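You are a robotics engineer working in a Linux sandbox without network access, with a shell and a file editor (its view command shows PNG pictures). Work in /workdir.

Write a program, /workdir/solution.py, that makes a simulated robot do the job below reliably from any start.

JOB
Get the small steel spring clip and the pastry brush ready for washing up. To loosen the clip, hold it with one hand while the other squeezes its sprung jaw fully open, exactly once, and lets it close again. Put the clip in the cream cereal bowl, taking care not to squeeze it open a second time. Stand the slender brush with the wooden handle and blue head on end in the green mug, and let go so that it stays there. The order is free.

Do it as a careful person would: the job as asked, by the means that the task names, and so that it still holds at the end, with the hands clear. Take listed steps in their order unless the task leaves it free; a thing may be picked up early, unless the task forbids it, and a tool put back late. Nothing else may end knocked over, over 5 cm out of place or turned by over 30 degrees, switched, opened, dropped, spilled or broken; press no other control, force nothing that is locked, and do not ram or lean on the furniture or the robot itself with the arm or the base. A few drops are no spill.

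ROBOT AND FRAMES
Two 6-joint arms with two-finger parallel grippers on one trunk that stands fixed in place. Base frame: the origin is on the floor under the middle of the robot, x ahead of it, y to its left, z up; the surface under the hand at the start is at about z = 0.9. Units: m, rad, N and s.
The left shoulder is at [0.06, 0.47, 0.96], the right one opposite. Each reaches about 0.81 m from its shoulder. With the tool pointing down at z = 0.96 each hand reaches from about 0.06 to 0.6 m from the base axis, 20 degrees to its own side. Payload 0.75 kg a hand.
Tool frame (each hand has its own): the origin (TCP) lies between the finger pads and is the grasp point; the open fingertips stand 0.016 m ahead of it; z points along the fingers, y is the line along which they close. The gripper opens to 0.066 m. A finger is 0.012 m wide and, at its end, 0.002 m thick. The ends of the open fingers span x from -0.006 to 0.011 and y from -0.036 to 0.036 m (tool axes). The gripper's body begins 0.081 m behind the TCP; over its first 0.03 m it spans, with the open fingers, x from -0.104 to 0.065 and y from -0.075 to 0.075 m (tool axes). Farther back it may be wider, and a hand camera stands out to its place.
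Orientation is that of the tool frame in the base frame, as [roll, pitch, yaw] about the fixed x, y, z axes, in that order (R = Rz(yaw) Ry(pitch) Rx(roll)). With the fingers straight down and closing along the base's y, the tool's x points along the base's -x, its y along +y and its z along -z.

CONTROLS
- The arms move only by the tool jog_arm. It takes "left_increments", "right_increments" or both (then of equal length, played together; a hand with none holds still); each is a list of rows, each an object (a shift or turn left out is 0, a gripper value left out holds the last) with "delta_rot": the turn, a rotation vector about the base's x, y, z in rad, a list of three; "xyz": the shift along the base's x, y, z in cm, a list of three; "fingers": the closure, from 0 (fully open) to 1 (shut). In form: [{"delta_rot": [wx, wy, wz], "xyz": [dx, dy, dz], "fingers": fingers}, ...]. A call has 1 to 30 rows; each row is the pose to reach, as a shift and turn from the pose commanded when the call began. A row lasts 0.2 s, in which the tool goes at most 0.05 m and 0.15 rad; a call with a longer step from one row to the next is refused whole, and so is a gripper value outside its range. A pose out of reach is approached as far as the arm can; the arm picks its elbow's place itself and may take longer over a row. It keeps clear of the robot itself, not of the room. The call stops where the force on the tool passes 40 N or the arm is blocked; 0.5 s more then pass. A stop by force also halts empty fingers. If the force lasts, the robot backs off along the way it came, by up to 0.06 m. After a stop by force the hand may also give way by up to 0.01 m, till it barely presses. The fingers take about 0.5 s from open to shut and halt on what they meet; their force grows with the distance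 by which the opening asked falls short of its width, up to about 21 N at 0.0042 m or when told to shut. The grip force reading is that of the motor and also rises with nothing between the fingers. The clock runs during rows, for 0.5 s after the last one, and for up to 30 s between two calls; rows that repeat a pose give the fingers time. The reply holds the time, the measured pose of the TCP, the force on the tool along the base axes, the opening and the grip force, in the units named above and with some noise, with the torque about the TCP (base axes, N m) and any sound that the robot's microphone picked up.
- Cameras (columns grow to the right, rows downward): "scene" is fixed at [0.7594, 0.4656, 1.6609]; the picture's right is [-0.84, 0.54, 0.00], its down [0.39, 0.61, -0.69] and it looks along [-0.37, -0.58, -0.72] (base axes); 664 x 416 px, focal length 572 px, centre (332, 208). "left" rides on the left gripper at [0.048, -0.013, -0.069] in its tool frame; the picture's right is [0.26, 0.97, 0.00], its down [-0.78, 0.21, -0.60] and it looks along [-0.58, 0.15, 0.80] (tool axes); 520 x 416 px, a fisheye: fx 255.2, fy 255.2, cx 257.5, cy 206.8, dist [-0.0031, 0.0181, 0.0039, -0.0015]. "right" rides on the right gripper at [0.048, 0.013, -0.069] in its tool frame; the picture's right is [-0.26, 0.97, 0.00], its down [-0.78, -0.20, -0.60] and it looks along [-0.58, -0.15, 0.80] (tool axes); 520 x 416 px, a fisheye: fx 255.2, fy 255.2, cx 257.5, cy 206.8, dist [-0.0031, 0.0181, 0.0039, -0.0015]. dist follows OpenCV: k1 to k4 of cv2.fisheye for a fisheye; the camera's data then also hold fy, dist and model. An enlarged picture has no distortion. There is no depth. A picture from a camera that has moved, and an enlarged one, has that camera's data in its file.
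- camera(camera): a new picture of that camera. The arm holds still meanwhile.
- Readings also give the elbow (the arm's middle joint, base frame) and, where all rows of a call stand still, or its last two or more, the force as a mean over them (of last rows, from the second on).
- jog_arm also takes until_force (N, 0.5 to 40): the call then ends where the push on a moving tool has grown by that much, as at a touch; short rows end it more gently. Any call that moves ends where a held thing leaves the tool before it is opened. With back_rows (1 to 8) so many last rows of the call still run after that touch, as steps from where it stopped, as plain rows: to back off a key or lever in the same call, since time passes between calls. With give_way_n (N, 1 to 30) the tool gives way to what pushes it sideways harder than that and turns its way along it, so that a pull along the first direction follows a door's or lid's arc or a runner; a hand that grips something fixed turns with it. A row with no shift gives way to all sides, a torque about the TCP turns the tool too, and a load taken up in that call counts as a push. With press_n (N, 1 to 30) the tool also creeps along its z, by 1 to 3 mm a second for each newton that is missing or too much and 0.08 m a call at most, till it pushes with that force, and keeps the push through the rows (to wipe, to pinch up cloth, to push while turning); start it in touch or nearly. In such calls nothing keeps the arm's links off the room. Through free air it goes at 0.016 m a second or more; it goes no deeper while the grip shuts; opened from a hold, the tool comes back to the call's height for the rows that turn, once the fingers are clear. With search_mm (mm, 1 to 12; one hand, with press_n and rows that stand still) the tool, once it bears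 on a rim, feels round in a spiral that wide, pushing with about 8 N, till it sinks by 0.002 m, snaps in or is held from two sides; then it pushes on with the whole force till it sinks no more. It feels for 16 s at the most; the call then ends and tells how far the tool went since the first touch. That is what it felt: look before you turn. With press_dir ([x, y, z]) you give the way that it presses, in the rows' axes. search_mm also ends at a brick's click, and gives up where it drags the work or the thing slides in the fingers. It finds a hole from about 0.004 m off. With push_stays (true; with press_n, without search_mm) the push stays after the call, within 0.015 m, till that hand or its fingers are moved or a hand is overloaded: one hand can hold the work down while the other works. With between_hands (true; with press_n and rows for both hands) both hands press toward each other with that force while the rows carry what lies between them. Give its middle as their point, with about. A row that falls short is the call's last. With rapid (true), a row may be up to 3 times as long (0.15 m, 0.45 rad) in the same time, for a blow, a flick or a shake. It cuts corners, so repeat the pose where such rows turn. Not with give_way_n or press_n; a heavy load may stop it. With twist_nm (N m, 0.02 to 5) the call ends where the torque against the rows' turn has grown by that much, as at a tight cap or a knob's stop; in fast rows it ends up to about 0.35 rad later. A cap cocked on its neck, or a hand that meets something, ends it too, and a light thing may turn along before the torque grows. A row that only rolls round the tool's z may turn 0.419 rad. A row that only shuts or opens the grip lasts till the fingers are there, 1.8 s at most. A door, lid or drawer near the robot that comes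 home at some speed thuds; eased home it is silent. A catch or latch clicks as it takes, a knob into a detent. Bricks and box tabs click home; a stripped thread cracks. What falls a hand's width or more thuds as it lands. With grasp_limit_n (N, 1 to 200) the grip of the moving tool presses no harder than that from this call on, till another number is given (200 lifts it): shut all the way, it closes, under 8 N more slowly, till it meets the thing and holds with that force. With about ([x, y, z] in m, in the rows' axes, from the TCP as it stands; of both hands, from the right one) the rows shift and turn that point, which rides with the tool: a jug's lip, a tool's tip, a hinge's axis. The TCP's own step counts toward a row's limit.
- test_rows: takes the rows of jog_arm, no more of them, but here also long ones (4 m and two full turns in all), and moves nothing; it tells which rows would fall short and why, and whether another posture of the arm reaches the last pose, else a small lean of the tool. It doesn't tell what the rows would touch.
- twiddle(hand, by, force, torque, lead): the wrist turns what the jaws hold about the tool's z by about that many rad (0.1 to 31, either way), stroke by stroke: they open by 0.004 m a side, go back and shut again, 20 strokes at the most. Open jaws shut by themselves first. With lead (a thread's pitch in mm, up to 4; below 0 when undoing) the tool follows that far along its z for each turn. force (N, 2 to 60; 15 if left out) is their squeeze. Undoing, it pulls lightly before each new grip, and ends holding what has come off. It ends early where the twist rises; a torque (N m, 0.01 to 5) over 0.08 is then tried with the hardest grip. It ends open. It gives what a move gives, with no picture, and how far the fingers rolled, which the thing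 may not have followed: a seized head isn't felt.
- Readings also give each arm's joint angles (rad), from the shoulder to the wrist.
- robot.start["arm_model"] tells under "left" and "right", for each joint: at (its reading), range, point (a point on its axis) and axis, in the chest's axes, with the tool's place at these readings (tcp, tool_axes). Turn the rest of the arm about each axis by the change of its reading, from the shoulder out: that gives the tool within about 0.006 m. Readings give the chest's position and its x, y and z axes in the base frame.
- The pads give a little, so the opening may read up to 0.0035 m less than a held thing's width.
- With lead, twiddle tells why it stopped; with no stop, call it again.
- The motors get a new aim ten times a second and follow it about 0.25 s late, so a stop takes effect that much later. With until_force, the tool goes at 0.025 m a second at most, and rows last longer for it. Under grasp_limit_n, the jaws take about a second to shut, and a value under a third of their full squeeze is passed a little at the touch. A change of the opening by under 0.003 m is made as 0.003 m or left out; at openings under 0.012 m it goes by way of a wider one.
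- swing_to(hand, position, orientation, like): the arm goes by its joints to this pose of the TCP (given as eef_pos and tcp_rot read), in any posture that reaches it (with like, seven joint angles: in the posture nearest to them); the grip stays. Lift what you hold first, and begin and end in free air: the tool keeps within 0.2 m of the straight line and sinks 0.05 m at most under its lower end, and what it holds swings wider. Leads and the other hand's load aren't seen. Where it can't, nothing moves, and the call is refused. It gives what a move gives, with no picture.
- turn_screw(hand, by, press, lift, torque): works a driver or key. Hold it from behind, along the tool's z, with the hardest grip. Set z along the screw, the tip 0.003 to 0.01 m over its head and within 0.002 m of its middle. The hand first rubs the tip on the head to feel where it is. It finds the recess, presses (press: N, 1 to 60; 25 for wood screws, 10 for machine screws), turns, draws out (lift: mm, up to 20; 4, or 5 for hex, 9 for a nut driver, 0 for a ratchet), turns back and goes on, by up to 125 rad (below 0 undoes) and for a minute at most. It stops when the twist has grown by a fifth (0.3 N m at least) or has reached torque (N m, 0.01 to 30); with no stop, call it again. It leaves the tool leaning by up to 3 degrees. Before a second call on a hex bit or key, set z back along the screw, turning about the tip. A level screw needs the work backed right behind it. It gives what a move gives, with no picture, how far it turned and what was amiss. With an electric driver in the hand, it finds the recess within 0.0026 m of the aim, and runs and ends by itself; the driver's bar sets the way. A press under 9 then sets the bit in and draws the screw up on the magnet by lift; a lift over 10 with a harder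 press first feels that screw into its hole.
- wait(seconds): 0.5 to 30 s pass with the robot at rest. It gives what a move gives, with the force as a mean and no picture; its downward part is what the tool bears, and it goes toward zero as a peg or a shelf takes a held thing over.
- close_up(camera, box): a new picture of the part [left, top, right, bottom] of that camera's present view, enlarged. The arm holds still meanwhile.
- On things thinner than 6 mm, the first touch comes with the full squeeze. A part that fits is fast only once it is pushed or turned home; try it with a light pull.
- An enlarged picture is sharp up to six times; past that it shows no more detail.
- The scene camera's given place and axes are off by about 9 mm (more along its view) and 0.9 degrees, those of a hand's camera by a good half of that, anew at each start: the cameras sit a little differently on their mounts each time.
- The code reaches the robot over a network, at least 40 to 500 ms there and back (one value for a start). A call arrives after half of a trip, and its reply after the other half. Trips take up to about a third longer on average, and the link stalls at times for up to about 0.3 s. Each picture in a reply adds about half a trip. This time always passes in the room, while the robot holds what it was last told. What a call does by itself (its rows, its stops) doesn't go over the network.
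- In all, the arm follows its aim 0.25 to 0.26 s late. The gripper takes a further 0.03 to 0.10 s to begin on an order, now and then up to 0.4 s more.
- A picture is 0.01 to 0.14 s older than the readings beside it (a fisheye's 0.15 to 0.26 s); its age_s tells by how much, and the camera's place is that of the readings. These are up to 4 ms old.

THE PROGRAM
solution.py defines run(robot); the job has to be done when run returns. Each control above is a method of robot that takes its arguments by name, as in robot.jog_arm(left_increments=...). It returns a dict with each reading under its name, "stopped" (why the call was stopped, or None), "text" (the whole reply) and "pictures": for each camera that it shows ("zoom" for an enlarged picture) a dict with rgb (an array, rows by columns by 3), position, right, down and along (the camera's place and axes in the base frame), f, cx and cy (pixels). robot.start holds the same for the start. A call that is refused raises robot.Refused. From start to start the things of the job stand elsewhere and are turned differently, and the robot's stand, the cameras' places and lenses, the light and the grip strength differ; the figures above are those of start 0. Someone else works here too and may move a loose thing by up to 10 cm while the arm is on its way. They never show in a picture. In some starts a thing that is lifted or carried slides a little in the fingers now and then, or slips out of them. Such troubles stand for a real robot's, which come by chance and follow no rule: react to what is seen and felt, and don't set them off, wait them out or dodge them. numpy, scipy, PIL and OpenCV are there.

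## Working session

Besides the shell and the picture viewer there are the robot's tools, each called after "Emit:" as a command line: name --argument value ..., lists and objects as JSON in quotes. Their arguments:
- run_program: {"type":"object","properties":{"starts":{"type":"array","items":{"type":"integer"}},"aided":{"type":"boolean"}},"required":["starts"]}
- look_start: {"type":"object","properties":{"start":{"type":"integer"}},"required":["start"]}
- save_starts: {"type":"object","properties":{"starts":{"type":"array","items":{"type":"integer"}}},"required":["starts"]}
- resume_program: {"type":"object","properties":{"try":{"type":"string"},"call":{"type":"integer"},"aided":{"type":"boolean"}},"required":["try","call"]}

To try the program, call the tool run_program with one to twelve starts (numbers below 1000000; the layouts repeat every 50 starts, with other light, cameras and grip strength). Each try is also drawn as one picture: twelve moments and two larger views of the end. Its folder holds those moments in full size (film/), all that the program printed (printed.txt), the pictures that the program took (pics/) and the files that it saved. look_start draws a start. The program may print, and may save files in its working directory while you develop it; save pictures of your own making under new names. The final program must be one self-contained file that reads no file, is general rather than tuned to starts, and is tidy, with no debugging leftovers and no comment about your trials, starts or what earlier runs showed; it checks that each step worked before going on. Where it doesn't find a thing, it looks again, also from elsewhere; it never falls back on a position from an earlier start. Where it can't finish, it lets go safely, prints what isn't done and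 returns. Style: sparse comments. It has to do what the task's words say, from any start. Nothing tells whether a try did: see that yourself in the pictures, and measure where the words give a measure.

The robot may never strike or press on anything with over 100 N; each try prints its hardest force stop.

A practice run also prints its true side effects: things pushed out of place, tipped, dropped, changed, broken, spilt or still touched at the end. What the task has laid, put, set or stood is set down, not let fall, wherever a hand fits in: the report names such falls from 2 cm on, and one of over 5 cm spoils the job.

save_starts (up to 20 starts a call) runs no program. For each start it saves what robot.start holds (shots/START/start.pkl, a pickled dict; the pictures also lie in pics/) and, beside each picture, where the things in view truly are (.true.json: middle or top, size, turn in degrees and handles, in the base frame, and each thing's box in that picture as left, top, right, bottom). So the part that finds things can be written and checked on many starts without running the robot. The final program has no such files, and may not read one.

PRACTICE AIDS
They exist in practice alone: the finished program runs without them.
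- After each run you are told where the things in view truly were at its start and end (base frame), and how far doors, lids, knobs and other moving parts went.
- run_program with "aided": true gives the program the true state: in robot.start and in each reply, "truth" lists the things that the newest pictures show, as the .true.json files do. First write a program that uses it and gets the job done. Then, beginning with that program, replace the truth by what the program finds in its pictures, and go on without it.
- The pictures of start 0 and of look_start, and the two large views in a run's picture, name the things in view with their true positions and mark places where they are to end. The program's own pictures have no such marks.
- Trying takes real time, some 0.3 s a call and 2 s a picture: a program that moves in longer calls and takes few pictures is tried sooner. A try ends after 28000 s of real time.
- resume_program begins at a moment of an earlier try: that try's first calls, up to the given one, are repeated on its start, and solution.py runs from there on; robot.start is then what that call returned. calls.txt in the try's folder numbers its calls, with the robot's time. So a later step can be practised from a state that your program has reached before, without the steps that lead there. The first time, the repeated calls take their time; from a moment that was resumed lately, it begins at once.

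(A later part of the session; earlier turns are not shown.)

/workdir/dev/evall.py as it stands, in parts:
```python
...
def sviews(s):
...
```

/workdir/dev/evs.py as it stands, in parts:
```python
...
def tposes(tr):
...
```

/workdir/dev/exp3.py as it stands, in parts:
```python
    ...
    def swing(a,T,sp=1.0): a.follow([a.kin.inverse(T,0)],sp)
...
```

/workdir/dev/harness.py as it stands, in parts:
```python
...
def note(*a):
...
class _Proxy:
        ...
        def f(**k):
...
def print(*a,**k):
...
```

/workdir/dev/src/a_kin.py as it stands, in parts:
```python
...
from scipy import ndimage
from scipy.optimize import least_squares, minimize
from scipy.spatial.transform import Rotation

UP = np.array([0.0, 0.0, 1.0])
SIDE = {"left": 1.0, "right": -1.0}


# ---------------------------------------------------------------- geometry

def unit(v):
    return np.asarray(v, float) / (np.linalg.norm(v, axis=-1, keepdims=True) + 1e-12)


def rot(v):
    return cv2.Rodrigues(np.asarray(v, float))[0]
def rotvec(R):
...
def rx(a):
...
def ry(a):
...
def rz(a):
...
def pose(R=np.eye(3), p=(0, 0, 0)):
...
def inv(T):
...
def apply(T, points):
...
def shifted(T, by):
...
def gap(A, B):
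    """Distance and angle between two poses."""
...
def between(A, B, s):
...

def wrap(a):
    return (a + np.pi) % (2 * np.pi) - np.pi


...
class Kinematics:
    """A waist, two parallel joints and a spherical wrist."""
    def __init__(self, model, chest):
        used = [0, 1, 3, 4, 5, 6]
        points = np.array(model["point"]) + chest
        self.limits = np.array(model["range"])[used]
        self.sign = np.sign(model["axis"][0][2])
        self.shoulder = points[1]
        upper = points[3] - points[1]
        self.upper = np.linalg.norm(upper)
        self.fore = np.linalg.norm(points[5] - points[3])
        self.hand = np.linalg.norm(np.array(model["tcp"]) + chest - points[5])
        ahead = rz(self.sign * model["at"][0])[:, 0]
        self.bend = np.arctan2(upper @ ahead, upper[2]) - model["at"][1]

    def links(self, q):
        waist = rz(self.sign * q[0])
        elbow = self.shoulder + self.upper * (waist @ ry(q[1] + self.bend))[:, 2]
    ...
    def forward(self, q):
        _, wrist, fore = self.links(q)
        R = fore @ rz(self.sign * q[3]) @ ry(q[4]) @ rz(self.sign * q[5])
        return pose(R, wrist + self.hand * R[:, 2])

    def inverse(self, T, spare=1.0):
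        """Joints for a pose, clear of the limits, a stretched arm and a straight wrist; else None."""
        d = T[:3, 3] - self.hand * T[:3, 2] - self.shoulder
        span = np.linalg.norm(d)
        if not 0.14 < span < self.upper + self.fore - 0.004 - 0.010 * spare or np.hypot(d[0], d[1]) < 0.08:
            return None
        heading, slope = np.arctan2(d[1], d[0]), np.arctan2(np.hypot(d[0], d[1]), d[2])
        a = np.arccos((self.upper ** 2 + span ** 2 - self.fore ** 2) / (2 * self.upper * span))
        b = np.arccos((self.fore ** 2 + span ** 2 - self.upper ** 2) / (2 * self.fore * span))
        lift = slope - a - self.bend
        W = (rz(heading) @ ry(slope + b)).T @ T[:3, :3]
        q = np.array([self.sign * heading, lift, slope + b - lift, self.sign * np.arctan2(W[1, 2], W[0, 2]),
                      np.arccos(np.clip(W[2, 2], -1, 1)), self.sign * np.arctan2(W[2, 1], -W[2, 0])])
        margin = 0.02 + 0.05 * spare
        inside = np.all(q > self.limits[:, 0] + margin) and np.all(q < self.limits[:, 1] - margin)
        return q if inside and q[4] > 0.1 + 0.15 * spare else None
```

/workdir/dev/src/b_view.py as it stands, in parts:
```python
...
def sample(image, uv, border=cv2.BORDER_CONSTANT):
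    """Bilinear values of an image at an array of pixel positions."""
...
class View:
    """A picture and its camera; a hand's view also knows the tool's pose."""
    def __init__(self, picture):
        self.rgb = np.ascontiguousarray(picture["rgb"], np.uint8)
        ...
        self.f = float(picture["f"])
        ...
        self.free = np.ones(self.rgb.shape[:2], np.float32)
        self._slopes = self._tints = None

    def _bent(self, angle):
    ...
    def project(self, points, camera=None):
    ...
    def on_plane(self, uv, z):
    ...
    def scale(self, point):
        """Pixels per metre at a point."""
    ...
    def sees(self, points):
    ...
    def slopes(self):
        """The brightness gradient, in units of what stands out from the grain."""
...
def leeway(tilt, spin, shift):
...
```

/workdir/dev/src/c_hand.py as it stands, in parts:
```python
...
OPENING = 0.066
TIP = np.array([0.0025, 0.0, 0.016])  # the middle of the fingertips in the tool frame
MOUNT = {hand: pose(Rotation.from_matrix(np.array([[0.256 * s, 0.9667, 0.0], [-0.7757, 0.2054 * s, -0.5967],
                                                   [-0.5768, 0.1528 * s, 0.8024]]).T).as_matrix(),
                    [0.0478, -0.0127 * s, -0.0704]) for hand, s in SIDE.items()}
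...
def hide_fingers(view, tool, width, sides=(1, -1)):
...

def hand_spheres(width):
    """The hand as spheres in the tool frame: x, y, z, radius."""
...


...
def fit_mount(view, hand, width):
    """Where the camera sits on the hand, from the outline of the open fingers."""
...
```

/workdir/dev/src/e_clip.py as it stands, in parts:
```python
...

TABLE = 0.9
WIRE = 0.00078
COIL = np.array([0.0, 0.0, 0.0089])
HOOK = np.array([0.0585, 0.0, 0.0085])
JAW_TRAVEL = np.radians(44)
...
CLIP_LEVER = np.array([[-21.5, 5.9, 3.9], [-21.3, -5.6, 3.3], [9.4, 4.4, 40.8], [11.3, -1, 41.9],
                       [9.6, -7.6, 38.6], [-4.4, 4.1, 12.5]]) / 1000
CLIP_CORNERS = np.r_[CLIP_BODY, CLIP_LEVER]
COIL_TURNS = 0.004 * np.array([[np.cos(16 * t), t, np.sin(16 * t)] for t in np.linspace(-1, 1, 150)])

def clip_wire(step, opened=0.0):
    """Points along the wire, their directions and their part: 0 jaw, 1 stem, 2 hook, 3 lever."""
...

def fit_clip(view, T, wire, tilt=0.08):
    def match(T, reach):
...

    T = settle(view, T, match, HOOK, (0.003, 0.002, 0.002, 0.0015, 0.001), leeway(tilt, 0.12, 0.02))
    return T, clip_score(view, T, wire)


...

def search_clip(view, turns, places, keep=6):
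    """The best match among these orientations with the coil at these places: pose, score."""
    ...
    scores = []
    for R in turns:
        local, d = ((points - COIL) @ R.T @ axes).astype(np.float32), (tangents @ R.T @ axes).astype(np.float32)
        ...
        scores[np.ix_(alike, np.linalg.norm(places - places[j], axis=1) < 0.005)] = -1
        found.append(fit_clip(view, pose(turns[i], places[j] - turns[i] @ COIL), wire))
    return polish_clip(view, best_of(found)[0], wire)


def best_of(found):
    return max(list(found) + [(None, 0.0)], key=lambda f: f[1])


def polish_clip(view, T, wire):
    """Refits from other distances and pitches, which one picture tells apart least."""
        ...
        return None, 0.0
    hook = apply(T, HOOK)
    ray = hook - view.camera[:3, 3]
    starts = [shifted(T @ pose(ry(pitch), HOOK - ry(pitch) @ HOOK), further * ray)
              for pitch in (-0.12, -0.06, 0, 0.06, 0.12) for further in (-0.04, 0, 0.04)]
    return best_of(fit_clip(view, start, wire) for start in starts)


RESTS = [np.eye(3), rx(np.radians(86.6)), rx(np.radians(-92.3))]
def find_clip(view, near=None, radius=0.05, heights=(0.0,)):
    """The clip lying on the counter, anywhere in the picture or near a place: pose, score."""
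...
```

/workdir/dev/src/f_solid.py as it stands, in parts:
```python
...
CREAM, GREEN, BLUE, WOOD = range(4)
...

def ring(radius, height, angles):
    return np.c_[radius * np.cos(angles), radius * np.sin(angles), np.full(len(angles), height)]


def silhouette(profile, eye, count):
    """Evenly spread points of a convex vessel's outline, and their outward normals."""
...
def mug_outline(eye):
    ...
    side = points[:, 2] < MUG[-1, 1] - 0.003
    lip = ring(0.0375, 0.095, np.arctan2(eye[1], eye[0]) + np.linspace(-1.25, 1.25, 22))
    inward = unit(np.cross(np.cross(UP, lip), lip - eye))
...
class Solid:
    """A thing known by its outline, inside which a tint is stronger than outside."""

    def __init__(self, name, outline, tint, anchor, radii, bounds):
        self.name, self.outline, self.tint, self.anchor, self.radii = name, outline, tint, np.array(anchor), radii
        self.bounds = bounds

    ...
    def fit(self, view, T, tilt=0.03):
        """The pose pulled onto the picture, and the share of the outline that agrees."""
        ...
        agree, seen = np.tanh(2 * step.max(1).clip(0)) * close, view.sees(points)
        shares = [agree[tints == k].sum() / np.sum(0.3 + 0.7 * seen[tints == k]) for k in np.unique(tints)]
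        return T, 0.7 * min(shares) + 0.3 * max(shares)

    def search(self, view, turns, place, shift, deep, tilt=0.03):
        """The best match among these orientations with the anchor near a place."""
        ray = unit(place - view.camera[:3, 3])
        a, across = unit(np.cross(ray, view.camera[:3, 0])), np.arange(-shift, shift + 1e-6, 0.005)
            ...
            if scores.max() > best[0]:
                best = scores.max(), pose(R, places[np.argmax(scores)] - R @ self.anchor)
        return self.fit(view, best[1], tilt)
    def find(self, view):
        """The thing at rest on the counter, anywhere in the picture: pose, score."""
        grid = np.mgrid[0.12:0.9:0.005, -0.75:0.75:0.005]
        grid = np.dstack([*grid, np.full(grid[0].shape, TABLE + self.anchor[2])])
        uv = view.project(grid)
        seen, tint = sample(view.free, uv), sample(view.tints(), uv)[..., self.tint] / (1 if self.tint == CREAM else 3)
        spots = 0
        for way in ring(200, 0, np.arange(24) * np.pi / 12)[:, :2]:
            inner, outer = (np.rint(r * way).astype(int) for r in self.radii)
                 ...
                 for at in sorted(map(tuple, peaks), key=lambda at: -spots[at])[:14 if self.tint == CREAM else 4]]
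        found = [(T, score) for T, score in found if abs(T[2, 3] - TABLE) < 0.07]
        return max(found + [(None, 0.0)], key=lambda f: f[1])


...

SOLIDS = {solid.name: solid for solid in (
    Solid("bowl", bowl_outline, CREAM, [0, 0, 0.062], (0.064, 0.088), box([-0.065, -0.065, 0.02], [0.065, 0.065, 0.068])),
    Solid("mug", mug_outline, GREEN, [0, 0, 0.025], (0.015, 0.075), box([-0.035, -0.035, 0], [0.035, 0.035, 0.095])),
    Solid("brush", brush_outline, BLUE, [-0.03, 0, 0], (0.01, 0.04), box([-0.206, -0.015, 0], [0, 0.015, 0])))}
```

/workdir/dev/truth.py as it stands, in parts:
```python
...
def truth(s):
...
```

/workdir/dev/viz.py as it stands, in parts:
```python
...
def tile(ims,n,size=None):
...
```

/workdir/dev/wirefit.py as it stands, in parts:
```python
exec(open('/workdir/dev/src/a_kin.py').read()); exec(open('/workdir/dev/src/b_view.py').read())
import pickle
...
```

View /workdir/dev/v.png

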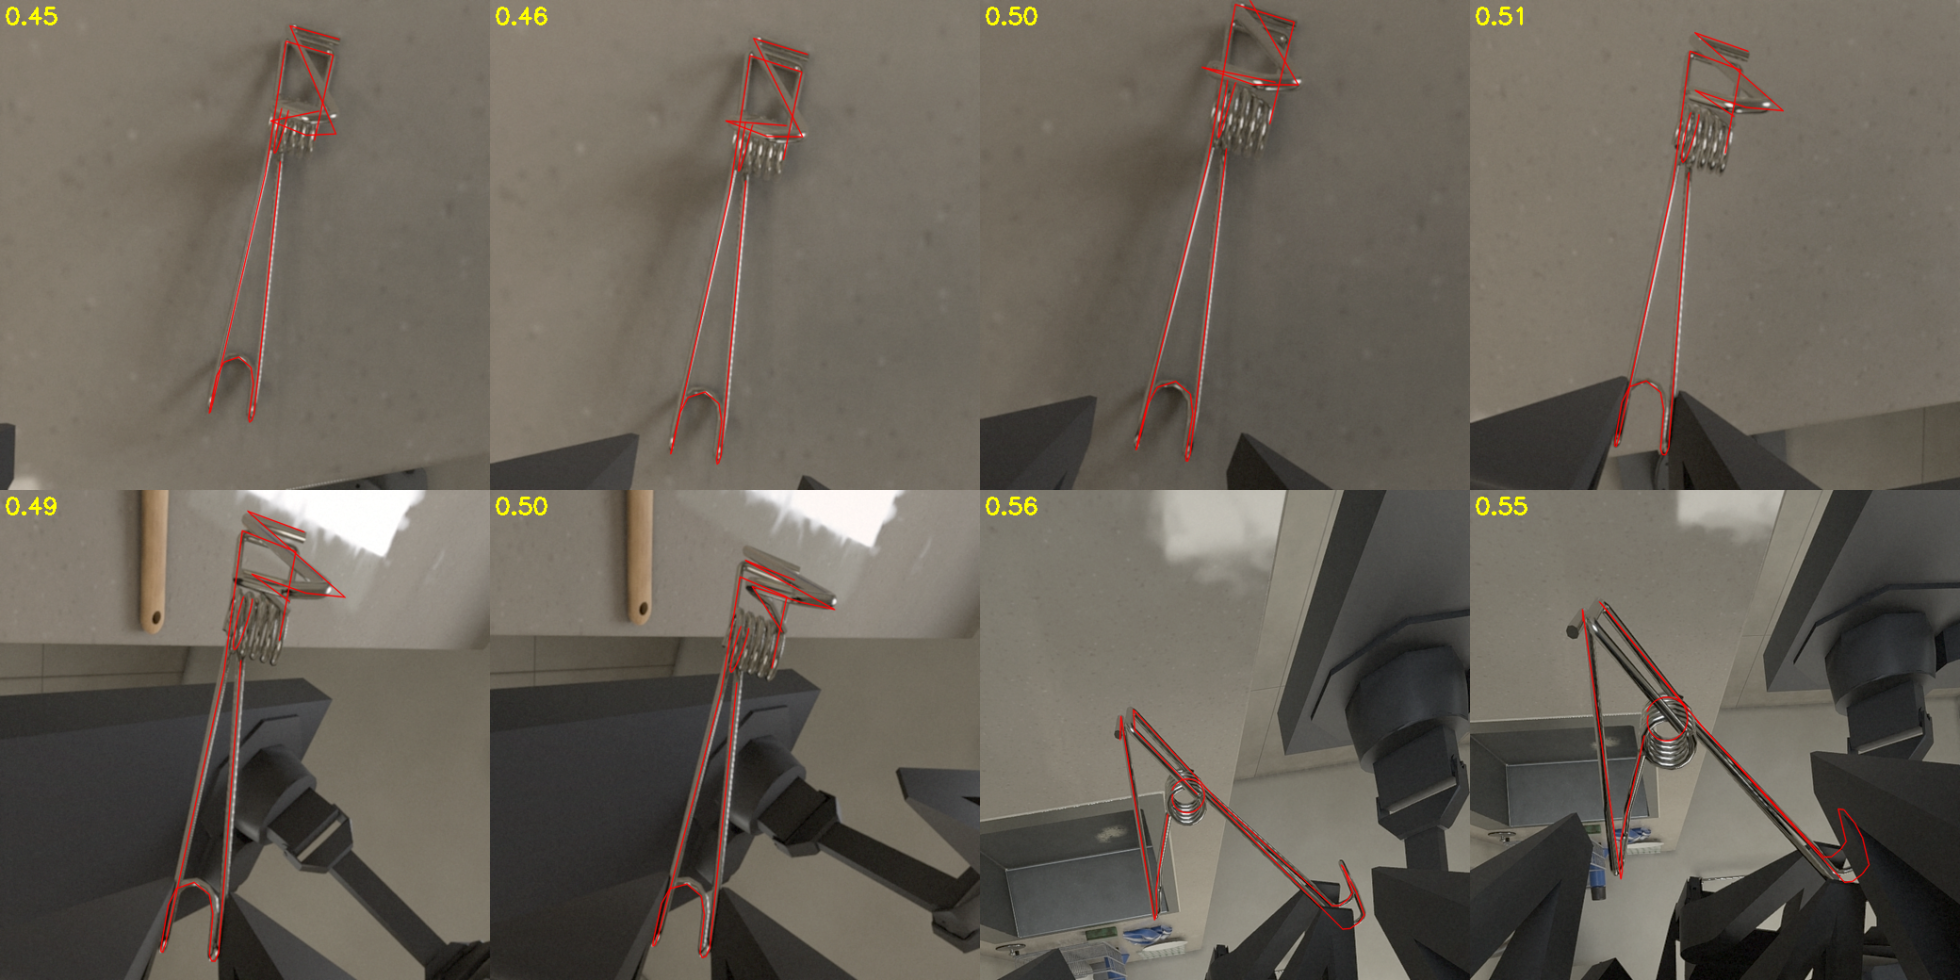

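```bash
cd /workdir/dev; export OMP_NUM_THREADS=1 OPENBLAS_NUM_THREADS=1; python - <<'E'
s=open('src/a_kin.py').read()
s=s.replace("from scipy.optimize import least_squares, minimize\n","from scipy.optimize import least_squares\nfrom scipy.spatial.distance import cdist\n")
s=s.replace('''SIDE = {"left": 1.0, "right": -1.0}
''','''SIDE = {"left": 1.0, "right": -1.0}
TABLE = 0.9
CELL = 0.005
GRID = np.dstack(list(np.mgrid[0.12:0.9:CELL, -0.75:0.75:CELL, TABLE:TABLE + 0.5]))  # the counter's plane
RANDOM = np.random.default_rng(0)


class Setback(Exception):
    """A step did not work out."""
''')
s=s.replace('''def wrap(a):
    return (a + np.pi) % (2 * np.pi) - np.pi
''','''def through(R, point, place):
    """The pose with this orientation that brings a point of its own to a place."""
    return pose(R, place - R @ point)


def heading(v):
    return np.arctan2(v[1], v[0])


def placed(T, spheres):
    return np.c_[apply(T, spheres[:, :3]), spheres[:, 3]]


def ring(radius, height, angles):
    return np.c_[radius * np.cos(angles), radius * np.sin(angles), np.full(len(angles), height)]


def box(low, high):
    return np.stack(np.meshgrid(*zip(low, high)), -1).reshape(-1, 3)


def best_of(found):
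    return max(list(found) + [(None, 0.0)], key=lambda f: f[1])


def cheapest(cost, low, high, draws=400, steps=150):
    """Random search within bounds, then small steps from the best: parameters (or None) and cost."""
    low, high = np.array(low, float), np.array(high, float)
    best, least = None, np.inf
    for k in range(draws + steps):
        x = RANDOM.uniform(low, high)
        if k >= draws and best is not None:
            size = 0.12 * 0.1 ** ((k - draws) / steps)
            x = np.clip(best + RANDOM.normal(0, size * (high - low)) * (RANDOM.random(len(x)) < 0.5), low, high)
        value = cost(x)
        if value < least:
            best, least = x, value
    return best, least
''')
s=s.replace('''model["at"][1]

''','''model["at"][1]
        self.skew = np.eye(3)  # turns the hand from how it is read to how it is seen to stand

''').replace("return pose(R, wrist + self.hand * R[:, 2])","return pose(self.skew @ R, wrist + self.hand * R[:, 2])")
s=s.replace("        d = T[:3, 3] - self.hand * T[:3, 2] - self.shoulder","        R = self.skew.T @ T[:3, :3]\n        d = T[:3, 3] - self.hand * R[:, 2] - self.shoulder")
s=s.replace("heading, slope = np.arctan2(d[1], d[0]),","waist, slope = heading(d),").replace("(rz(heading) @ ry(slope + b)).T @ T[:3, :3]","(rz(waist) @ ry(slope + b)).T @ R").replace("self.sign * heading,","self.sign * waist,")
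a=s.index("        margin = 0.02")
s=s[:a]+'''        return q if self.allows(q, spare) else None

    def allows(self, q, spare=0.0):
        margin = 0.02 + 0.05 * spare
        folded = 0.65 * np.cos(q[4]) - 0.76 * np.sin(q[4]) * -np.cos(q[5])  # the hand's bracket against the forearm
        return (np.all(q > self.limits[:, 0] + margin) and np.all(q < self.limits[:, 1] - margin)
                and q[4] > 0.1 + 0.15 * spare and folded > -0.85 + 0.05 * spare)
'''
s=s.replace("- 0.76 * np.sin(q[4]) * -np.cos(q[5])","+ 0.76 * np.sin(q[4]) * np.cos(q[5])")
open('src/a_kin.py','w').write(s)

s=open('src/b_view.py').read()
s=s.replace('''        self._slopes = self._tints = None
''','''        if self.dist is not None:
            rows, cols = np.indices(self.free.shape)
            self.free[np.hypot(cols - self.centre[0], rows - self.centre[1]) > 1.03 * self.f] = 0
        self._slopes = self._tints = None
''',1)
open('src/b_view.py','w').write(s)

s=open('src/e_clip.py').read()
s=s.replace("TABLE = 0.9\n","")
s=s.replace('''def best_of(found):
    return max(list(found) + [(None, 0.0)], key=lambda f: f[1])


''','')
s=s.replace("def fit_clip(view, T, wire, tilt=0.08):","def fit_clip(view, T, wire, turn):").replace("leeway(tilt, 0.12, 0.02)","leeway(turn, turn, 0.02)")
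s=s.replace("def search_clip(view, turns, places, keep=6):","def search_clip(view, turns, places, keep, turn=0.05):")
s=s.replace("pose(turns[i], places[j] - turns[i] @ COIL), wire))","through(turns[i], COIL, places[j]), wire, turn))").replace("best_of(found)[0], wire)","best_of(found)[0], wire, turn)")
s=s.replace("def polish_clip(view, T, wire):","def polish_clip(view, T, wire, turn):").replace("fit_clip(view, start, wire)","fit_clip(view, start, wire, turn)").replace("pose(ry(pitch), HOOK - ry(pitch) @ HOOK)","through(ry(pitch), HOOK, HOOK)")
s=s.replace("    hook = apply(T, HOOK)\n    ray = hook - view","    ray = apply(T, HOOK) - view")
a=s.index("RESTS = ")
s=s[:a]+'''def find_clip(view):
    """The clip lying on the counter, anywhere in an enlarged picture: pose, score."""
    step = max(2, int(0.0016 * view.scale(view.on_plane([view.width / 2, view.height / 2], TABLE))))
    uv = np.mgrid[0:view.width:step, 0:view.height:step].reshape(2, -1).T
    places = np.concatenate([view.on_plane(uv, TABLE + height) for height in (0.003, 0.017)])
    turns = np.array([rz(a) @ rest for rest in RESTS + [ry(0.17)] for a in np.radians(np.arange(0, 360, 4))])
    return search_clip(view, turns, places, 10)


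def track_clip(view, T, shift, swing, axis, turn=0.05):
    """The clip near an expected pose, shifted or swung about an axis: pose, score."""
    coil = apply(T, COIL)
    places = lattice(view, coil, shift, 0.0015, np.linspace(-shift, shift, 2 * int(shift / 0.006) + 1))
    turns = np.array([rot(k * axis) @ T[:3, :3] for k in np.linspace(-swing, swing, 2 * int(swing / 0.05) + 1)])
    return best_of([polish_clip(view, T, clip_wire(0.0015), turn), search_clip(view, turns, places, 4, turn)])


def track_jaw(view, T):
    """The clip between the squeezing fingers: its pose, the share of its travel that the jaw has gone, score."""
    found = []
    for share in np.linspace(0, 1, 7):
        wire = clip_wire(0.0015, share * JAW_TRAVEL)
        for pitch in (-0.16, -0.08, 0, 0.08, 0.16):
            fitted, score = fit_clip(view, T @ through(ry(pitch), HOOK, HOOK), wire, 0.012)
            found.append((fitted, share, score))
    return max(found, key=lambda f: f[2])
'''
s=s.replace("COIL_TURNS = ","RESTS = [np.eye(3), rx(np.radians(86.6)), rx(np.radians(-92.3))]  # lever up, and on either side\nCOIL_TURNS = ",1)
open('src/e_clip.py','w').write(s)

s=open('src/b_view.py').read()
s+='''

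def lattice(view, place, shift, step, depths):
    """Places around one, spaced finely across the line of sight."""
    ray = unit(place - view.camera[:3, 3])
    a, across = unit(np.cross(ray, view.camera[:3, 0])), np.arange(-shift, shift + 1e-6, step)
    return place + np.stack(np.meshgrid(across, across, depths), -1).reshape(-1, 3) @ [a, np.cross(ray, a), ray]


def frame(view, points, margin, camera=None):
    """A box of a camera's picture around points."""
    around = np.reshape(points, (-1, 1, 3)) + margin * np.r_[np.eye(3), -np.eye(3)]
    uv = view.project(around.reshape(-1, 3), camera)
    size = np.array([view.width, view.height])
    low, high = np.clip(uv.min(0), 0, size), np.clip(uv.max(0), 0, size)
    half = np.clip((high - low) / 2, 45, 190)
    half = np.maximum(half, 0.6 * half.max())
    middle = np.clip((low + high) / 2, half, size - half)
    return [int(v) for v in np.r_[middle - half, middle + half]]
'''
open('src/b_view.py','w').write(s)

s=open('src/f_solid.py').read()
a=s.index("def ring"); b=s.index("def silhouette"); s=s[:a]+s[b:]
a=s.index("def box"); b=s.index("SOLIDS ="); s=s[:a]+s[b:]
a=s.index("        ray = unit(place"); b=s.index("        for R in turns")
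s=s[:a]+"        places, best = lattice(view, place, shift, 0.005, [-deep, 0, deep]), (-9, None)\n"+s[b:]
s=s.replace("pose(R, places[np.argmax(scores)] - R @ self.anchor)","through(R, self.anchor, places[np.argmax(scores)])")
a=s.index("        grid = np.mgrid"); b=s.index("        uv = view.project(grid)")
s=s[:a]+"        grid = GRID + self.anchor[2] * UP\n"+s[b:]
s=s.replace("ring(200, 0,","ring(1 / CELL, 0,").replace("np.arctan2(eye[1], eye[0])","heading(eye)")
s=s.replace('''        shares = [agree[tints == k].sum() / np.sum(0.3 + 0.7 * seen[tints == k]) for k in np.unique(tints)]
''','''        shares = [agree[tints == k].sum() / np.sum(0.3 + 0.7 * seen[tints == k])
                  for k in np.unique(tints) if seen[tints == k].mean() > 0.2] or [0.0]
''')
s=s.replace('''        found = [(T, score) for T, score in found if abs(T[2, 3] - TABLE) < 0.07]
        return max(found + [(None, 0.0)], key=lambda f: f[1])
''','''        return best_of((T, score) for T, score in found if abs(T[2, 3] - TABLE) < 0.07 and self.shown(view, T) > 0.55)

    def shown(self, view, T):
        return view.sees(apply(T, self.outline(apply(inv(T), view.camera[:3, 3]))[0])).mean()

    def locate(self, view, expected):
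        """The thing where it is expected, else wherever it is beyond doubt: pose (or None), score."""
        found = []
        if expected is not None and self.shown(view, expected) > 0.3:
            turns = [rz(a) @ expected[:3, :3] for a in ((-0.1, -0.05, 0, 0.05, 0.1) if self.tint == BLUE else [0])]
            found = [self.fit(view, expected), self.search(view, turns, apply(expected, self.anchor), 0.025, 0.015)]
            found = [f for f in found if f[1] > 0.5]
        if best_of(found)[1] < self.sure:
            found += [f for f in [self.find(view)] if f[1] > self.sure]
        return best_of(found)
''')
s=s.replace("anchor, radii, bounds):","anchor, radii, bounds, sure):").replace("self.bounds = bounds","self.bounds, self.sure = bounds, sure")
s=s.replace("def __init__(self, name, outline","def __init__(self, outline").replace("self.name, self.outline","self.outline").replace("= name, outline","= outline")
a=s.index("SOLIDS =")
s=s[:a]+'''SOLIDS = {
    "bowl": Solid(bowl_outline, CREAM, [0, 0, 0.062], (0.064, 0.088), ring(0.075, 0.06, np.arange(8) * np.pi / 4), 0.72),
    "mug": Solid(mug_outline, GREEN, [0, 0, 0.025], (0.015, 0.075), box([-0.03, -0.03, 0], [0.03, 0.03, 0.095]), 0.62),
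    "brush": Solid(brush_outline, BLUE, [-0.03, 0, 0], (0.01, 0.04), box([-0.206, -0.015, 0], [0, 0.015, 0]), 0.55)}
'''
open('src/f_solid.py','w').write(s)
E
cat > src/d_arm.py <<'E'


# -------------------------------------------------------------------- arms

PLAY = np.array([0.004, 0.028, 0.010, 0.005, 0.004, 0.004])  # the command that friction swallows at a reversal, rad


class Arm:
    def __init__(self, robot, hand):
        self.robot, self.hand = robot, hand
        self.kin = Kinematics(robot.start["arm_model"][hand], np.array(robot.start["chest position"]))
        self.read(robot.start)
        self.command, self.play, self.lag, self.way = self.q.copy(), PLAY.copy(), np.zeros(6), np.zeros(6)
        self.other = None
        self.load, self.grip = None, None  # what is held, and its pose in the tool frame
        self.way_out = []  # the poses that lead back to free air
        self.mount, self.mount_match, self.skew_doubt = MOUNT[hand], 0.4, 0.07 ** 2 * np.eye(2)
        self.lens = View(robot.start["pictures"][hand])
        self.calibrate(robot.start["pictures"][hand])
        self.lens.camera = self.mount
        hide_fingers(self.lens, np.eye(4), OPENING)

    @property
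    def tool(self):
        return self.kin.forward(self.q)

    def read(self, reply):
        self.q = np.array(reply[self.hand + "_joint angles"])[[0, 1, 3, 4, 5, 6]]
        self.width = reply[self.hand + "_gripper_width"]

    def spheres(self, q, width=None):
        """The hand and the arm at these joints; without a width, as they are and with the load."""
        T, (elbow, wrist, _) = self.kin.forward(q), self.kin.links(q)
        links = np.r_[np.linspace(wrist, elbow, 8), [(elbow + self.kin.shoulder) / 2 + 0.05 * UP]]
        parts = [placed(T, hand_spheres(round(width or self.width, 3))), np.c_[links, np.full(len(links), 0.04)]]
        if self.load and width is None:
            parts.append(placed(T @ self.grip, BODIES[self.load]))
        return np.concatenate(parts)

    def follow(self, path, speed=1.0, widths=None):
        """Goes through joint waypoints, leading each joint by its friction. Returns why it stopped, if it did."""
        rows, start, last, aim = [], self.q, self.q, self.command
        middle, lead = self.lag - self.way * self.play / 2, self.command - self.q
        for k, q in enumerate(path):
            lead = np.clip(lead + 12 * (q - last), np.minimum(lead, middle - self.play / 2),
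                           np.maximum(lead, middle + self.play / 2))
            fine = [self.kin.forward(aim + s * (q + lead - aim)) for s in np.linspace(0, 1, 7)]
            steps = np.array([gap(a, b) for a, b in zip(fine, fine[1:])]) / [0.04, 0.135]
            shares = np.linspace(0, 1, int(6 * steps.max() / speed) + 2)
            if k == len(path) - 1:
                shares = np.r_[shares[:-1], 1 - shares[1] * np.array([0.45, 0.15, 0, 0, 0])]
            rows += [(aim + s * (q + lead - aim), widths and widths[k]) for s in shares[1:]]
            last, aim = q, q + lead
        stopped = None
        while rows and not stopped:
            stopped, rows = self.send(rows[:30]), rows[30:]
        self.learn_friction(self.q - start)
        return stopped

    def learn_friction(self, moved):
        lag, way = self.command - self.q, np.sign(moved) * (np.abs(moved) > 0.0025)
        swallowed = (self.lag - lag) * self.way
        if np.abs(moved).max() < 0.12 and lag.any():
            self.play = np.where(way * self.way < 0, 0.75 * self.play + 0.22 * swallowed, self.play)
            self.play = np.where((way == 0) & (swallowed > self.play), 1.05 * swallowed, self.play)
            self.play = np.clip(self.play, 0.5 * PLAY, PLAY * [2.5, 1.6, 2, 1.3, 1.3, 1.3])
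        self.lag = np.where((way != 0) | (swallowed < 0), lag, self.lag)
        self.way = np.where(way != 0, way, self.way)

    def send(self, rows):
        origin, increments = self.kin.forward(self.command), []
        for q, width in rows:
            T = self.kin.forward(q)
            row = {"xyz": (100 * (T[:3, 3] - origin[:3, 3])).tolist(),
                   "delta_rot": (rotvec(T[:3, :3] @ origin[:3, :3].T) @ self.kin.skew).tolist()}
            if width is not None:
                row["fingers"] = float(np.clip(1 - width / OPENING, 0, 1))
            increments.append(row)
        reply = self.robot.jog_arm(**{self.hand + "_increments": increments})
        self.read(reply)
        self.other.read(reply)
        self.command = rows[-1][0]
        if reply["stopped"]:
            self.command, self.lag = self.q.copy(), np.zeros(6)
        return reply["stopped"]

    def line(self, A, B, spare=0.0, step=0.02):
        """Joint waypoints along a straight line, or None."""
        count = int(max(np.array(gap(A, B)) / [step, 4 * step])) + 1
        path = [self.kin.inverse(A, -0.35)]
        for k in range(count):
            q = self.kin.inverse(between(A, B, (k + 1) / count), spare)
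            if q is None or (path[-1] is not None and np.abs(q - path[-1]).max() > 0.9):
                return None
            path.append(q)
        return path[1:]

    def check_load(self):
        if self.load and self.width < 0.003:
            lost, self.load = self.load, None
            raise Setback("the %s has left the %s hand" % (lost, self.hand))

    def move(self, plan, speed):
        """Follows the path that plan() gives, and goes on if the load only stirred in the fingers."""
        for _ in range(4):
            path = plan()
            if path is None:
                raise Setback("the %s arm has no way to its next pose" % self.hand)
            stopped = self.follow(path, speed)
            self.check_load()
            if not stopped:
                return
            if "held thing" not in stopped:
                break
        raise Setback("the %s arm was stopped: %s" % (self.hand, stopped))

    def go(self, T, speed=0.4, within=1.0):
        """Moves along a straight line and trims what is left."""
        for _ in range(4):
            self.move(lambda: self.line(self.tool, T), speed)
            if gap(self.tool, T)[0] < within:
                break
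        note('go', self.hand, 1e3 * (self.tool - T)[:3, 3])  #D
        if gap(self.tool, T)[0] > 0.02:
            raise Setback("the %s hand did not get where it was sent" % self.hand)

    def set_width(self, width, rows=1):
        self.send([(self.command, w) for w in np.linspace(self.width, width, rows + 1)[1:]] + [(self.command, width)] * 3)

    def release(self, width):
        self.load = None
        for _ in range(3):
            if self.width < width - 0.004:
                self.set_width(width, 4)

    def calibrate(self, picture):
        if self.mount_match < 0.85 and self.width > 0.06:
            mount, match = fit_mount(View(picture), self.hand, self.width)
            if match > self.mount_match:
                self.mount, self.mount_match = mount, match

    def view_of(self, picture):
        view = View(picture)
        read = view.camera @ inv(MOUNT[self.hand])
        view.tool = pose(self.kin.skew @ read[:3, :3], read[:3, 3])
        view.camera = view.tool @ self.mount
        hide_fingers(view, view.tool, self.width)
        return view

    def look(self):
        picture = self.robot.camera(camera=self.hand)["pictures"][self.hand]
        self.calibrate(picture)
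        return self.view_of(picture)

    def zoom(self, points, margin):
        part = frame(self.lens, points, margin, self.tool @ self.mount)
        return self.view_of(self.robot.close_up(camera=self.hand, box=part)["pictures"]["zoom"])

    def level(self, view, found):
        """Learns the hand's skew from things that stand on the counter; returns the correction for this view."""
        rows, values = [], []
        for name, T in found.items():
            middle = SOLIDS[name].bounds.mean(0)
            place, doubt = apply(T, middle), max(1.0, 700 / view.scale(T[:3, 3])) ** 2
            rows.append(np.cross(place - view.tool[:3, 3], UP)[:2] / (0.014 * doubt))
            values.append((TABLE + max(middle[2], 0.005) - place[2]) / (0.014 * doubt))
            if name != "brush":
                rows += list(np.eye(2) / (0.02 * doubt))
                values += list(np.cross(T[:3, 2], UP)[:2] / (0.02 * doubt))
        if not rows:
            return np.eye(4)
        rows = np.array(rows)
        self.skew_doubt = np.linalg.inv(np.linalg.inv(self.skew_doubt + 0.008 ** 2 * np.eye(2)) + rows.T @ rows)
        turn = rot(np.r_[self.skew_doubt @ rows.T @ values, 0])
        self.kin.skew = turn @ self.kin.skew
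        correction = through(turn, view.tool[:3, 3], view.tool[:3, 3])
        view.tool, view.camera = correction @ view.tool, correction @ view.camera
        return correction
E
sed -i 's/^def hand_spheres/@lru_cache(maxsize=None)\ndef hand_spheres/' src/c_hand.py; sed -i '1s/.*/from functools import lru_cache\n\nimport cv2/' src/a_kin.py
cat > src/g_room.py <<'E'


# ---------------------------------------------------------------- the room

def trace(corners):
    return np.concatenate([np.linspace(a, b, int(np.hypot(*np.subtract(b, a)) / 3) + 2)
                           for a, b in zip(corners, corners[1:])]) / 1000


# The middle of each vessel's wall, as radius and height; the mug's handle may be on any side.
WALLS = {"bowl": trace([(0, 6), (33, 6.5), (45, 13.5), (55.5, 24.3), (64, 37), (70, 51.6), (73, 66)]),
         "mug": trace([(0, 93), (37, 93), (42, 83), (64, 83), (76, 68), (72, 42), (37, 15), (37, 0)])}
BODIES = {"clip": np.array([[*p, 0.001 + 0.15 * max(0, p[2] - 0.015)] for p in [*clip_wire(0.012)[0], *CLIP_CORNERS]]),
          "brush": np.array([[x, 0, 0, 0.007] for x in np.arange(-0.2, -0.06, 0.01)]
                            + [[x, y, 0, 0.006] for x in np.arange(-0.055, 0, 0.01) for y in (-0.012, 0.012)])}
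GRIPS = {"clip": HOOK, "brush": np.array([-0.145, 0.0, 0.0])}
CLUTTER = TABLE + 0.115  # above the crockery


def at_rest(name, T):
    """A seen pose, set level on the counter."""
    if name in WALLS:
        return pose(p=[*apply(T, SOLIDS[name].bounds.mean(0))[:2], TABLE])
    if name == "brush":
        R, height = np.eye(3), 0.005
    else:
        R = max(RESTS, key=lambda rest: rest[2] @ T[2, :3])
        height = HOOK[2] if R is RESTS[0] else 0.0065
    return through(rz(heading(T[:3, 0])) @ R, GRIPS[name], np.r_[apply(T, GRIPS[name])[:2], TABLE + height])


def headroom(spheres):
    """How far parts stay above the crockery, which is taller toward the wall, and ahead of the robot's mast."""
    above = spheres[:, 2] - CLUTTER - 0.5 * (spheres[:, 0] - 0.62).clip(0)
    return np.min(np.minimum(above, np.hypot(spheres[:, 0], spheres[:, 1]) - 0.1) - spheres[:, 3])


def apart(a, b):
    return np.min(cdist(a[:, :3], b[:, :3]) - a[:, 3:] - b[:, 3])


class Room:
    """Where the things of the job were last seen, and where the counter was seen to be bare."""

    def __init__(self):
        self.things = {}
        self.bare = np.zeros(GRID.shape[:2], bool)
        self.space = self.unknown = np.zeros(GRID.shape[:2])

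    def chart(self, view):
        uv = view.project(GRID)
        seen = (sample(view.free, uv) > 0.99) & (view.scale(GRID) > 450)
        near = seen & (np.abs(GRID[..., 0] - 0.4) < 0.12) & (np.abs(GRID[..., 1]) < 0.35)
        if near.sum() < 500:
            return
        tints = sample(view.tints(), uv)
        edges = sample(cv2.dilate(np.linalg.norm(view.slopes(), axis=2), np.ones((3, 3))), uv)
        plain = seen & (edges < 1.0) & (np.abs(tints - np.median(tints[near], 0)) < [3.0, 0.9, 0.7, 1.1]).all(2)
        labels, count = ndimage.label(ndimage.binary_opening(plain, iterations=2))
        sizes = np.bincount(labels[near], minlength=count + 1)
        self.bare |= (labels > 0) & (sizes[labels] > 250)
        self.refresh()

    def refresh(self):
        self.space = CELL * ndimage.distance_transform_edt(ndimage.binary_closing(self.bare))
        low = self.bare | ((np.cumsum(self.bare, 0) == 0) & (GRID[..., 0] < 0.35))
        for name in set(BODIES) & set(self.things):
            spots = apply(self.things[name], BODIES[name][::3, :3])
            low |= cdist(GRID.reshape(-1, 3)[:, :2], spots[:, :2]).min(1).reshape(low.shape) < 0.035
        self.unknown = ndimage.uniform_filter(ndimage.binary_dilation(
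            ndimage.binary_opening(~low, iterations=4), iterations=4).astype(float), 5)

    @staticmethod
    def read(chart, points):
        cells = np.rint((np.asarray(points)[..., :2] - GRID[0, 0, :2]) / CELL).astype(int)
        return chart[tuple(np.clip(cells, 0, np.array(chart.shape) - 1).T)]

    def clearance(self, spheres, ignore=()):
        """The least distance from parts to the known things."""
        least = 1.0
        for name, T in self.things.items():
            if name in ignore:
                continue
            if name in WALLS:
                d = spheres[:, :3] - T[:3, 3]
                distance = cdist(np.c_[np.hypot(d[:, 0], d[:, 1]), d[:, 2]], WALLS[name]).min(1)
                least = min(least, np.min(distance - spheres[:, 3]) - 0.0025)
            else:
                least = min(least, apart(spheres, placed(T, BODIES[name])))
        return least

    def risk(self, spheres):
        """How deep the bulky parts dip to where unknown things may stand."""
        bulky = spheres[spheres[:, 3] > 0.012]
        return np.max((CLUTTER - bulky[:, 2] + bulky[:, 3]).clip(0) * self.read(self.unknown, bulky))
E
cat > src/h_plan.py <<'E'


# ---------------------------------------------------------------- planning

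GAPE = {"clip": 0.030, "brush": 0.040}  # the fingers' opening around each thing
CLIP_MIDDLE = np.array([0.016, 0.0, 0.012])
MUG_FLOOR, OVER_MUG = 0.008, 0.125


def short(value, wanted):
    return max(0.0, wanted - value)


def strain(q):
    """How awkward a posture is."""
    return 0.1 * abs(q[3]) + short(q[4], 0.6) + short(q[2], 0.8) + short(2.8, abs(q[5])) + short(2.0, q[4])


def bearing(arm, place):
    return heading(place - arm.kin.shoulder)


def hover(arm, T, load=None, spare=0.6):
    """A pose above the crockery with a straight way down to T, or None."""
    parts = placed(T, hand_spheres(0.04) if load is None else np.r_[hand_spheres(0.04), load])
    rise = max(0.02, 0.006 - headroom(parts))
    for slant in (0.0, 0.25, 0.5, 0.75):
        above = shifted(T, rise * (UP - slant * rz(bearing(arm, T[:3, 3]))[:, 0]))
        if arm.kin.inverse(above, spare) is not None and arm.line(T, above, spare, 0.05):
            return above
    return None


def route(arm, goal):
    """Joint waypoints that keep above the crockery and clear of the other arm, or None."""
    other = arm.other.spheres(arm.other.q)

    def margins(q):
        parts = arm.spheres(q)
        return np.array([headroom(parts), apart(parts, other), 0.8 - parts[:, 0].max(),
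                         parts[-1, 0] - 0.3 if arm.load else 1.0])

    def clear(a, b):
        steps = RANDOM.permutation(np.linspace(a, b, int(np.abs(b - a).max() / 0.08) + 3)[1:])
        return all(arm.kin.allows(q, -0.3) and np.all(margins(q) > needed) for q in steps)

    needed = np.min([[0.025, 0.06, 0.0, 0.02], margins(arm.q), margins(goal)], 0) - [0.004, 0.005, 0.01, 0.02]
    if clear(arm.q, goal):
        return [goal]
    for spread in np.linspace(0.05, 1.0, 400):
        shares = np.sort(np.array([[0.25], [0.75]]) + spread * RANDOM.normal(0, 0.4, (2, 6)), 0).clip(0, 1)
        noise = RANDOM.normal([0, -0.3, 0, 0, 0, 0], [0.3, 0.3, 0.4, 0.2, 0.4, 0.1], (2, 6))
        path = [arm.q, *(arm.q + shares * (goal - arm.q) + spread * noise), goal]
        if all(clear(a, b) for a, b in zip(path, path[1:])):
            return path[1:]
    return None


def plan_view(arm, points, distance, dip, swing=0.0):
    """A pose whose camera has these points in view, looking down by about dip and across the arm by about swing."""
    target, other = points.mean(0), arm.other.spheres(arm.other.q)
    sight = arm.mount[:3, :3] @ [0, -0.33, 0.94]
    aim = rot(np.arccos(sight[2]) * unit(np.cross(sight, UP)))

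    def tool(x):
        F = rz(bearing(arm, target) + x[0]) @ ry(np.pi / 2 + x[1]) @ rz(x[2])
        return through(F @ aim, arm.mount[:3, 3], target - x[3] * F[:, 2])

    def cost(x):
        T = tool(x)
        q = arm.kin.inverse(T)
        if q is None:
            return np.inf
        parts = arm.spheres(q)
        if headroom(parts) < 0.005 or apart(parts, other) < 0.06:
            return np.inf
        hidden = 1 - sample(arm.lens.free, arm.lens.project(points, T @ arm.mount)).mean()
        return (3 * hidden + 0.5 * abs(x[0] - swing) + abs(x[1] - dip) + 5 * abs(x[3] - distance)
                + 0.5 * strain(q) + 0.1 * np.abs(q - arm.q).max())

    x, _ = cheapest(cost, [-1.3, max(0.15, dip - 0.7), -3, 0.8 * distance], [1.3, dip + 0.4, 3, 1.8 * distance], 500)
    return None if x is None else tool(x)


def grasp_pose(name, lying, pitch, roll, yaw, flipped=False):
    """The fingertips at the counter around a thing's grip, pitched to point toward its jaw or head."""
    grip = apply(lying, GRIPS[name])
    away = heading(lying[:3, 0]) + (np.pi if name == "brush" else 0)
    R = rz(away + yaw) @ rx(roll) @ ry(np.pi + pitch) @ rz(np.pi * flipped)
    depth = (grip[2] - TABLE - 0.005 * abs(R[2, 0]) - 0.008 * abs(R[2, 1])) / -R[2, 2]
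    return through(R, TIP - [0, 0, depth + (0.002 if name == "brush" else 0)], grip)


def grasp_cost(room, arm, name, T):
    q = arm.kin.inverse(T, 1.3)
    above = None if q is None else hover(arm, T)
    if above is None:
        return np.inf
    parts = arm.spheres(q, GAPE[name])
    bulky = parts[parts[:, 3] > 0.012]
    clearance = min(room.clearance(parts + np.r_[s * (above - T)[:3, 3], 0], [name]) for s in (0, 0.25, 0.5))
    if clearance < 0.001 or np.min(bulky[:, 2] - bulky[:, 3]) < TABLE + 0.022:
        return np.inf
    return 0.5 * strain(q) + 60 * short(clearance, 0.018) + 15 * room.risk(parts)


def plan_clip_grasp(room, arm, lying, for_squeeze, draws=150):
    """The tool's pose on the hook, or None, and its cost. For the squeeze the hand must lean away from the lever."""
    def cost(x):
        return grasp_cost(room, arm, "clip", grasp_pose("clip", lying, *x)) + np.abs(x - [0.4, 0, 0]) @ [1, 2, 2.5]

    x, least = cheapest(cost, [0.12 if for_squeeze else -0.55, -0.25, -0.2], [0.62, 0.25, 0.2], draws, draws // 2)
    return (None if x is None else grasp_pose("clip", lying, *x)), least


def plan_drop(room, arm, grip):
    """The pose that holds the clip as low in the bowl as the hand allows, or None, and its cost."""
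    bowl, load = room.things["bowl"][:3, 3], placed(grip, BODIES["clip"])
    least = [np.inf]

    def tool(x):
        R = rz(bearing(arm, bowl)) @ rx(x[0]) @ ry(np.pi - x[1]) @ rz(x[2])
        return through(R, apply(grip, CLIP_MIDDLE), bowl + x[3:])

    def cost(x):
        T = tool(x)
        q = arm.kin.inverse(T)
        if q is None:
            return np.inf
        parts, clip = arm.spheres(q, 0.026), placed(T, load)
        value = (100 * x[5] + 20 * np.hypot(x[3], x[4]) + 0.4 * strain(q) + 8 * room.risk(parts)
                 + 300 * short(0.062, np.linalg.norm(clip[:, :2] - bowl[:2], axis=1).max())
                 + 600 * short(room.clearance(clip, ["clip"]), 0.002) + 600 * short(room.clearance(parts, ["clip"]), 0.007))
        if value < least[0]:
            above = hover(arm, T, load, 0.4)
            if above is None or min(room.clearance(np.r_[parts, clip] + np.r_[s * (above - T)[:3, 3], 0], ["clip"])
                                    - 0.001 - 0.01 * s for s in (0, 0.15, 0.3, 0.5)) < 0:
                return np.inf
            least[0] = value
        return value

    found = []
    for _ in range(3):
        least[0] = np.inf
        found.append(cheapest(cost, [-0.7, -0.4, -3.1, -0.035, -0.035, 0.014], [0.7, 1.35, 3.1, 0.035, 0.035, 0.062],
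                              500, 500))
    x, value = min(found, key=lambda f: f[1])
    return (None if x is None else tool(x)), value


def pinch(share, side, slack=0.0):
    """The squeezing hand in the clip's frame, one pad on the lever's tip and one under the stem, and its opening."""
    slope = np.radians(8.5 + 24 * (1 - share))
    across, along = np.array([-np.sin(slope), 0, np.cos(slope)]), np.array([np.cos(slope), 0, np.sin(slope)])
    stem, tip = np.array([0.036, -0.001, 0.0093]), ry(share * JAW_TRAVEL) @ (CLIP_LEVER[3] - COIL) + COIL
    width = (tip - stem) @ across + WIRE
    y, z = side * across, np.cos(0.26) * np.array([0, side, 0]) + np.sin(0.26) * along
    middle = stem - 0.0087 * along + (width / 2 + slack) * across
    return through(np.c_[np.cross(y, z), y, z], TIP - [0, 0, 0.014], middle), width


def pinch_room(grip, side):
    """The distance that the squeezing hand keeps from the holding one."""
    holding = placed(inv(grip), hand_spheres(0.012))
    return min(apart(holding, placed(T, hand_spheres(round(width + extra, 3))))
               for (T, width), extra in ((pinch(0, side), 0.014), (pinch(0.5, side), 0), (pinch(1, side), 0)))


def plan_meeting(room, holder):
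    """Where to hold the clip for the other hand, and the side that hand comes from; or None."""
    squeezer, found = holder.other, []

    def clip(x):
        R = rz(bearing(holder, x[3:]) + x[0]) @ ry(np.pi - x[1]) @ rz(x[2])
        return pose(R @ holder.grip[:3, :3], x[3:])

    for side in (1, -1):
        if pinch_room(holder.grip, side) < 0.002:
            continue
        pinches = [pinch(0, side)[0] @ pose(p=[0, 0, -0.08]), pinch(0, side)[0], pinch(1, side)[0]]

        def cost(x):
            C = clip(x)
            held = holder.kin.inverse(C @ inv(holder.grip))
            qs = [None] if held is None else [squeezer.kin.inverse(C @ T, 3) for T in pinches]
            if any(q is None for q in qs) or np.ptp(qs, axis=0).max() > 1.0:
                return np.inf
            if min(headroom(holder.spheres(held)), *[headroom(squeezer.spheres(q, 0.06)) - 0.01 for q in qs]) < 0:
                return np.inf
            return (0.5 * strain(held) + max(map(strain, qs)) + 2 * short(2.5, np.abs(qs)[:, 5].max()) + 4 * x[5]
                    + 8 * short(room.read(room.space, x[3:]), 0.1) + 0.05 * np.abs(held - holder.q).max())

        x, value = cheapest(cost, [-1.5, -0.5, -3.1, 0.3, -0.2, 1.02], [1.5, 1.5, 3.1, 0.45, 0.2, 1.2], 1500, 300)
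        if x is not None:
            found.append((value, clip(x), side))
    return min(found, key=lambda f: f[0])[1:] if found else None


def plan_lay(room, arm, takers=(), for_squeeze=False):
    """A pose that lays the load on bare counter, if asked where one of these arms can take it well; or None."""
    name, body = arm.load, BODIES[arm.load]
    rests = RESTS if name == "clip" else [np.eye(3), rx(np.pi)]
    rest = min(rests, key=lambda R: R[2] @ arm.grip[2, :3])

    def lying(x):
        T = at_rest(name, through(rz(x[2]) @ rest, body[:, :3].mean(0), np.r_[x[:2], TABLE]))
        return T if name == "clip" else T @ pose(rest)

    def cost(x):
        T = lying(x)
        value = (40 * short(room.read(room.space, placed(T, body)).min(), 0.05)
                 + 60 * short(room.clearance(placed(T, body), [name]), 0.05) + grasp_cost(room, arm, name, T @ inv(arm.grip)))
        if takers and value < np.inf:
            value += min(grasp_cost(room, taker, name, grasp_pose(name, T, 0.4, 0, 0)) for taker in takers)
        return value

    x, _ = cheapest(cost, [0.28, -0.4, -np.pi], [0.5, 0.4, np.pi], 900, 200)
    return None if x is None else lying(x) @ inv(arm.grip)


def stand_pose(room, arm, grip, swing, lean, height):
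    """The tool's pose with the brush's end on the mug's axis and its handle leaning away from the hand."""
    mug = room.things["mug"][:3, 3]
    down = grip[:3, 0]
    ahead = unit(UP - down[2] * down)
    R = rz(bearing(arm, mug) + swing) @ ry(lean) @ np.array([ahead, np.cross(-down, ahead), -down])
    return through(R, grip[:3, 3], mug + height * UP)


def stand_cost(room, arm, grip, swing, lean):
    low = stand_pose(room, arm, grip, swing, lean, MUG_FLOOR)
    high, back = shifted(low, (OVER_MUG - MUG_FLOOR) * UP), low @ pose(p=[0, 0, -0.07])
    qs = [arm.kin.inverse(T, 1.6) for T in (low, high, back)]
    if any(q is None for q in qs) or np.ptp(qs, axis=0).max() > 1.2:
        return np.inf
    parts = arm.spheres(qs[0], 0.045)
    clearance = room.clearance(parts, ["brush"])
    if clearance < 0.004 or np.min(parts[:, 2] - parts[:, 3]) < TABLE + 0.02:
        return np.inf
    return max(map(strain, qs)) + 60 * short(clearance, 0.025) + 25 * room.risk(parts) + 0.1 * abs(swing) - lean


def plan_stand(room, arm, grip):
    """The swing and lean with which to stand the brush in the mug, or None."""
    return cheapest(lambda x: stand_cost(room, arm, grip, *x), [-1.4, 0.08], [1.4, 0.24], 150, 60)[0]


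def plan_brush_grasp(room, arm, to_stand=True):
    """The tool's pose on the handle, or None, and the cost of that grasp and of standing the brush with it."""
    lying = room.things["brush"]

    def tool(x):
        return grasp_pose("brush", lying, *x[:3], flipped=x[3] > 0)

    def cost(x):
        value = grasp_cost(room, arm, "brush", tool(x)) + np.abs(x[:3] - [0.4, 0, 0]) @ [0.7, 3, 4]
        return value + (stand_cost(room, arm, inv(tool(x)) @ lying, x[4], 0.2) if to_stand and value < np.inf else 0)

    x, least = cheapest(cost, [-0.5, -0.2, -0.1, -1, -1.4], [0.6, 0.2, 0.1, 1, 1.4], 700, 250)
    return (None if x is None else tool(x)), least
E
cat > t.py <<'E'
from evall import *
ims=[]
for s in (0,3,6,10,14,16,20,21,32,39,47,49):
    r=Room(); P=tposes(truth(s)); r.things={k:at_rest(k,T) for k,T in P.items()}
    V=sviews(s)
    for v in V.values(): r.chart(v)
    v=V['scene']; im=gam(sample(v.rgb,v.project(GRID))[:,:,::-1])
    o=im.copy(); o[r.bare,1]=200; o[r.unknown>0.5,2]=200
    ims.append(cv2.resize(np.vstack([im,o]),None,fx=1.6,fy=1.6))
cv2.imwrite('v.png',tile(ims,4))
st,log=load('005_start8'); print([ (x[0],x[1],x[2]) for x in log[-12:]])
E
python t.py
```

```text
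[('move', '', 'left'), ('zoom', 'hand', 'right'), ('cam', 'hand', 'scene'), ('zoom', 'hand', 'scene'), ('move', '', 'left'), ('zoom', 'hand', 'right'), ('cam', 'hand', 'scene'), ('zoom', 'hand', 'scene'), ('move', '', 'left'), ('zoom', 'hand', 'right'), ('cam', 'hand', 'scene'), ('zoom', 'hand', 'scene')]
```

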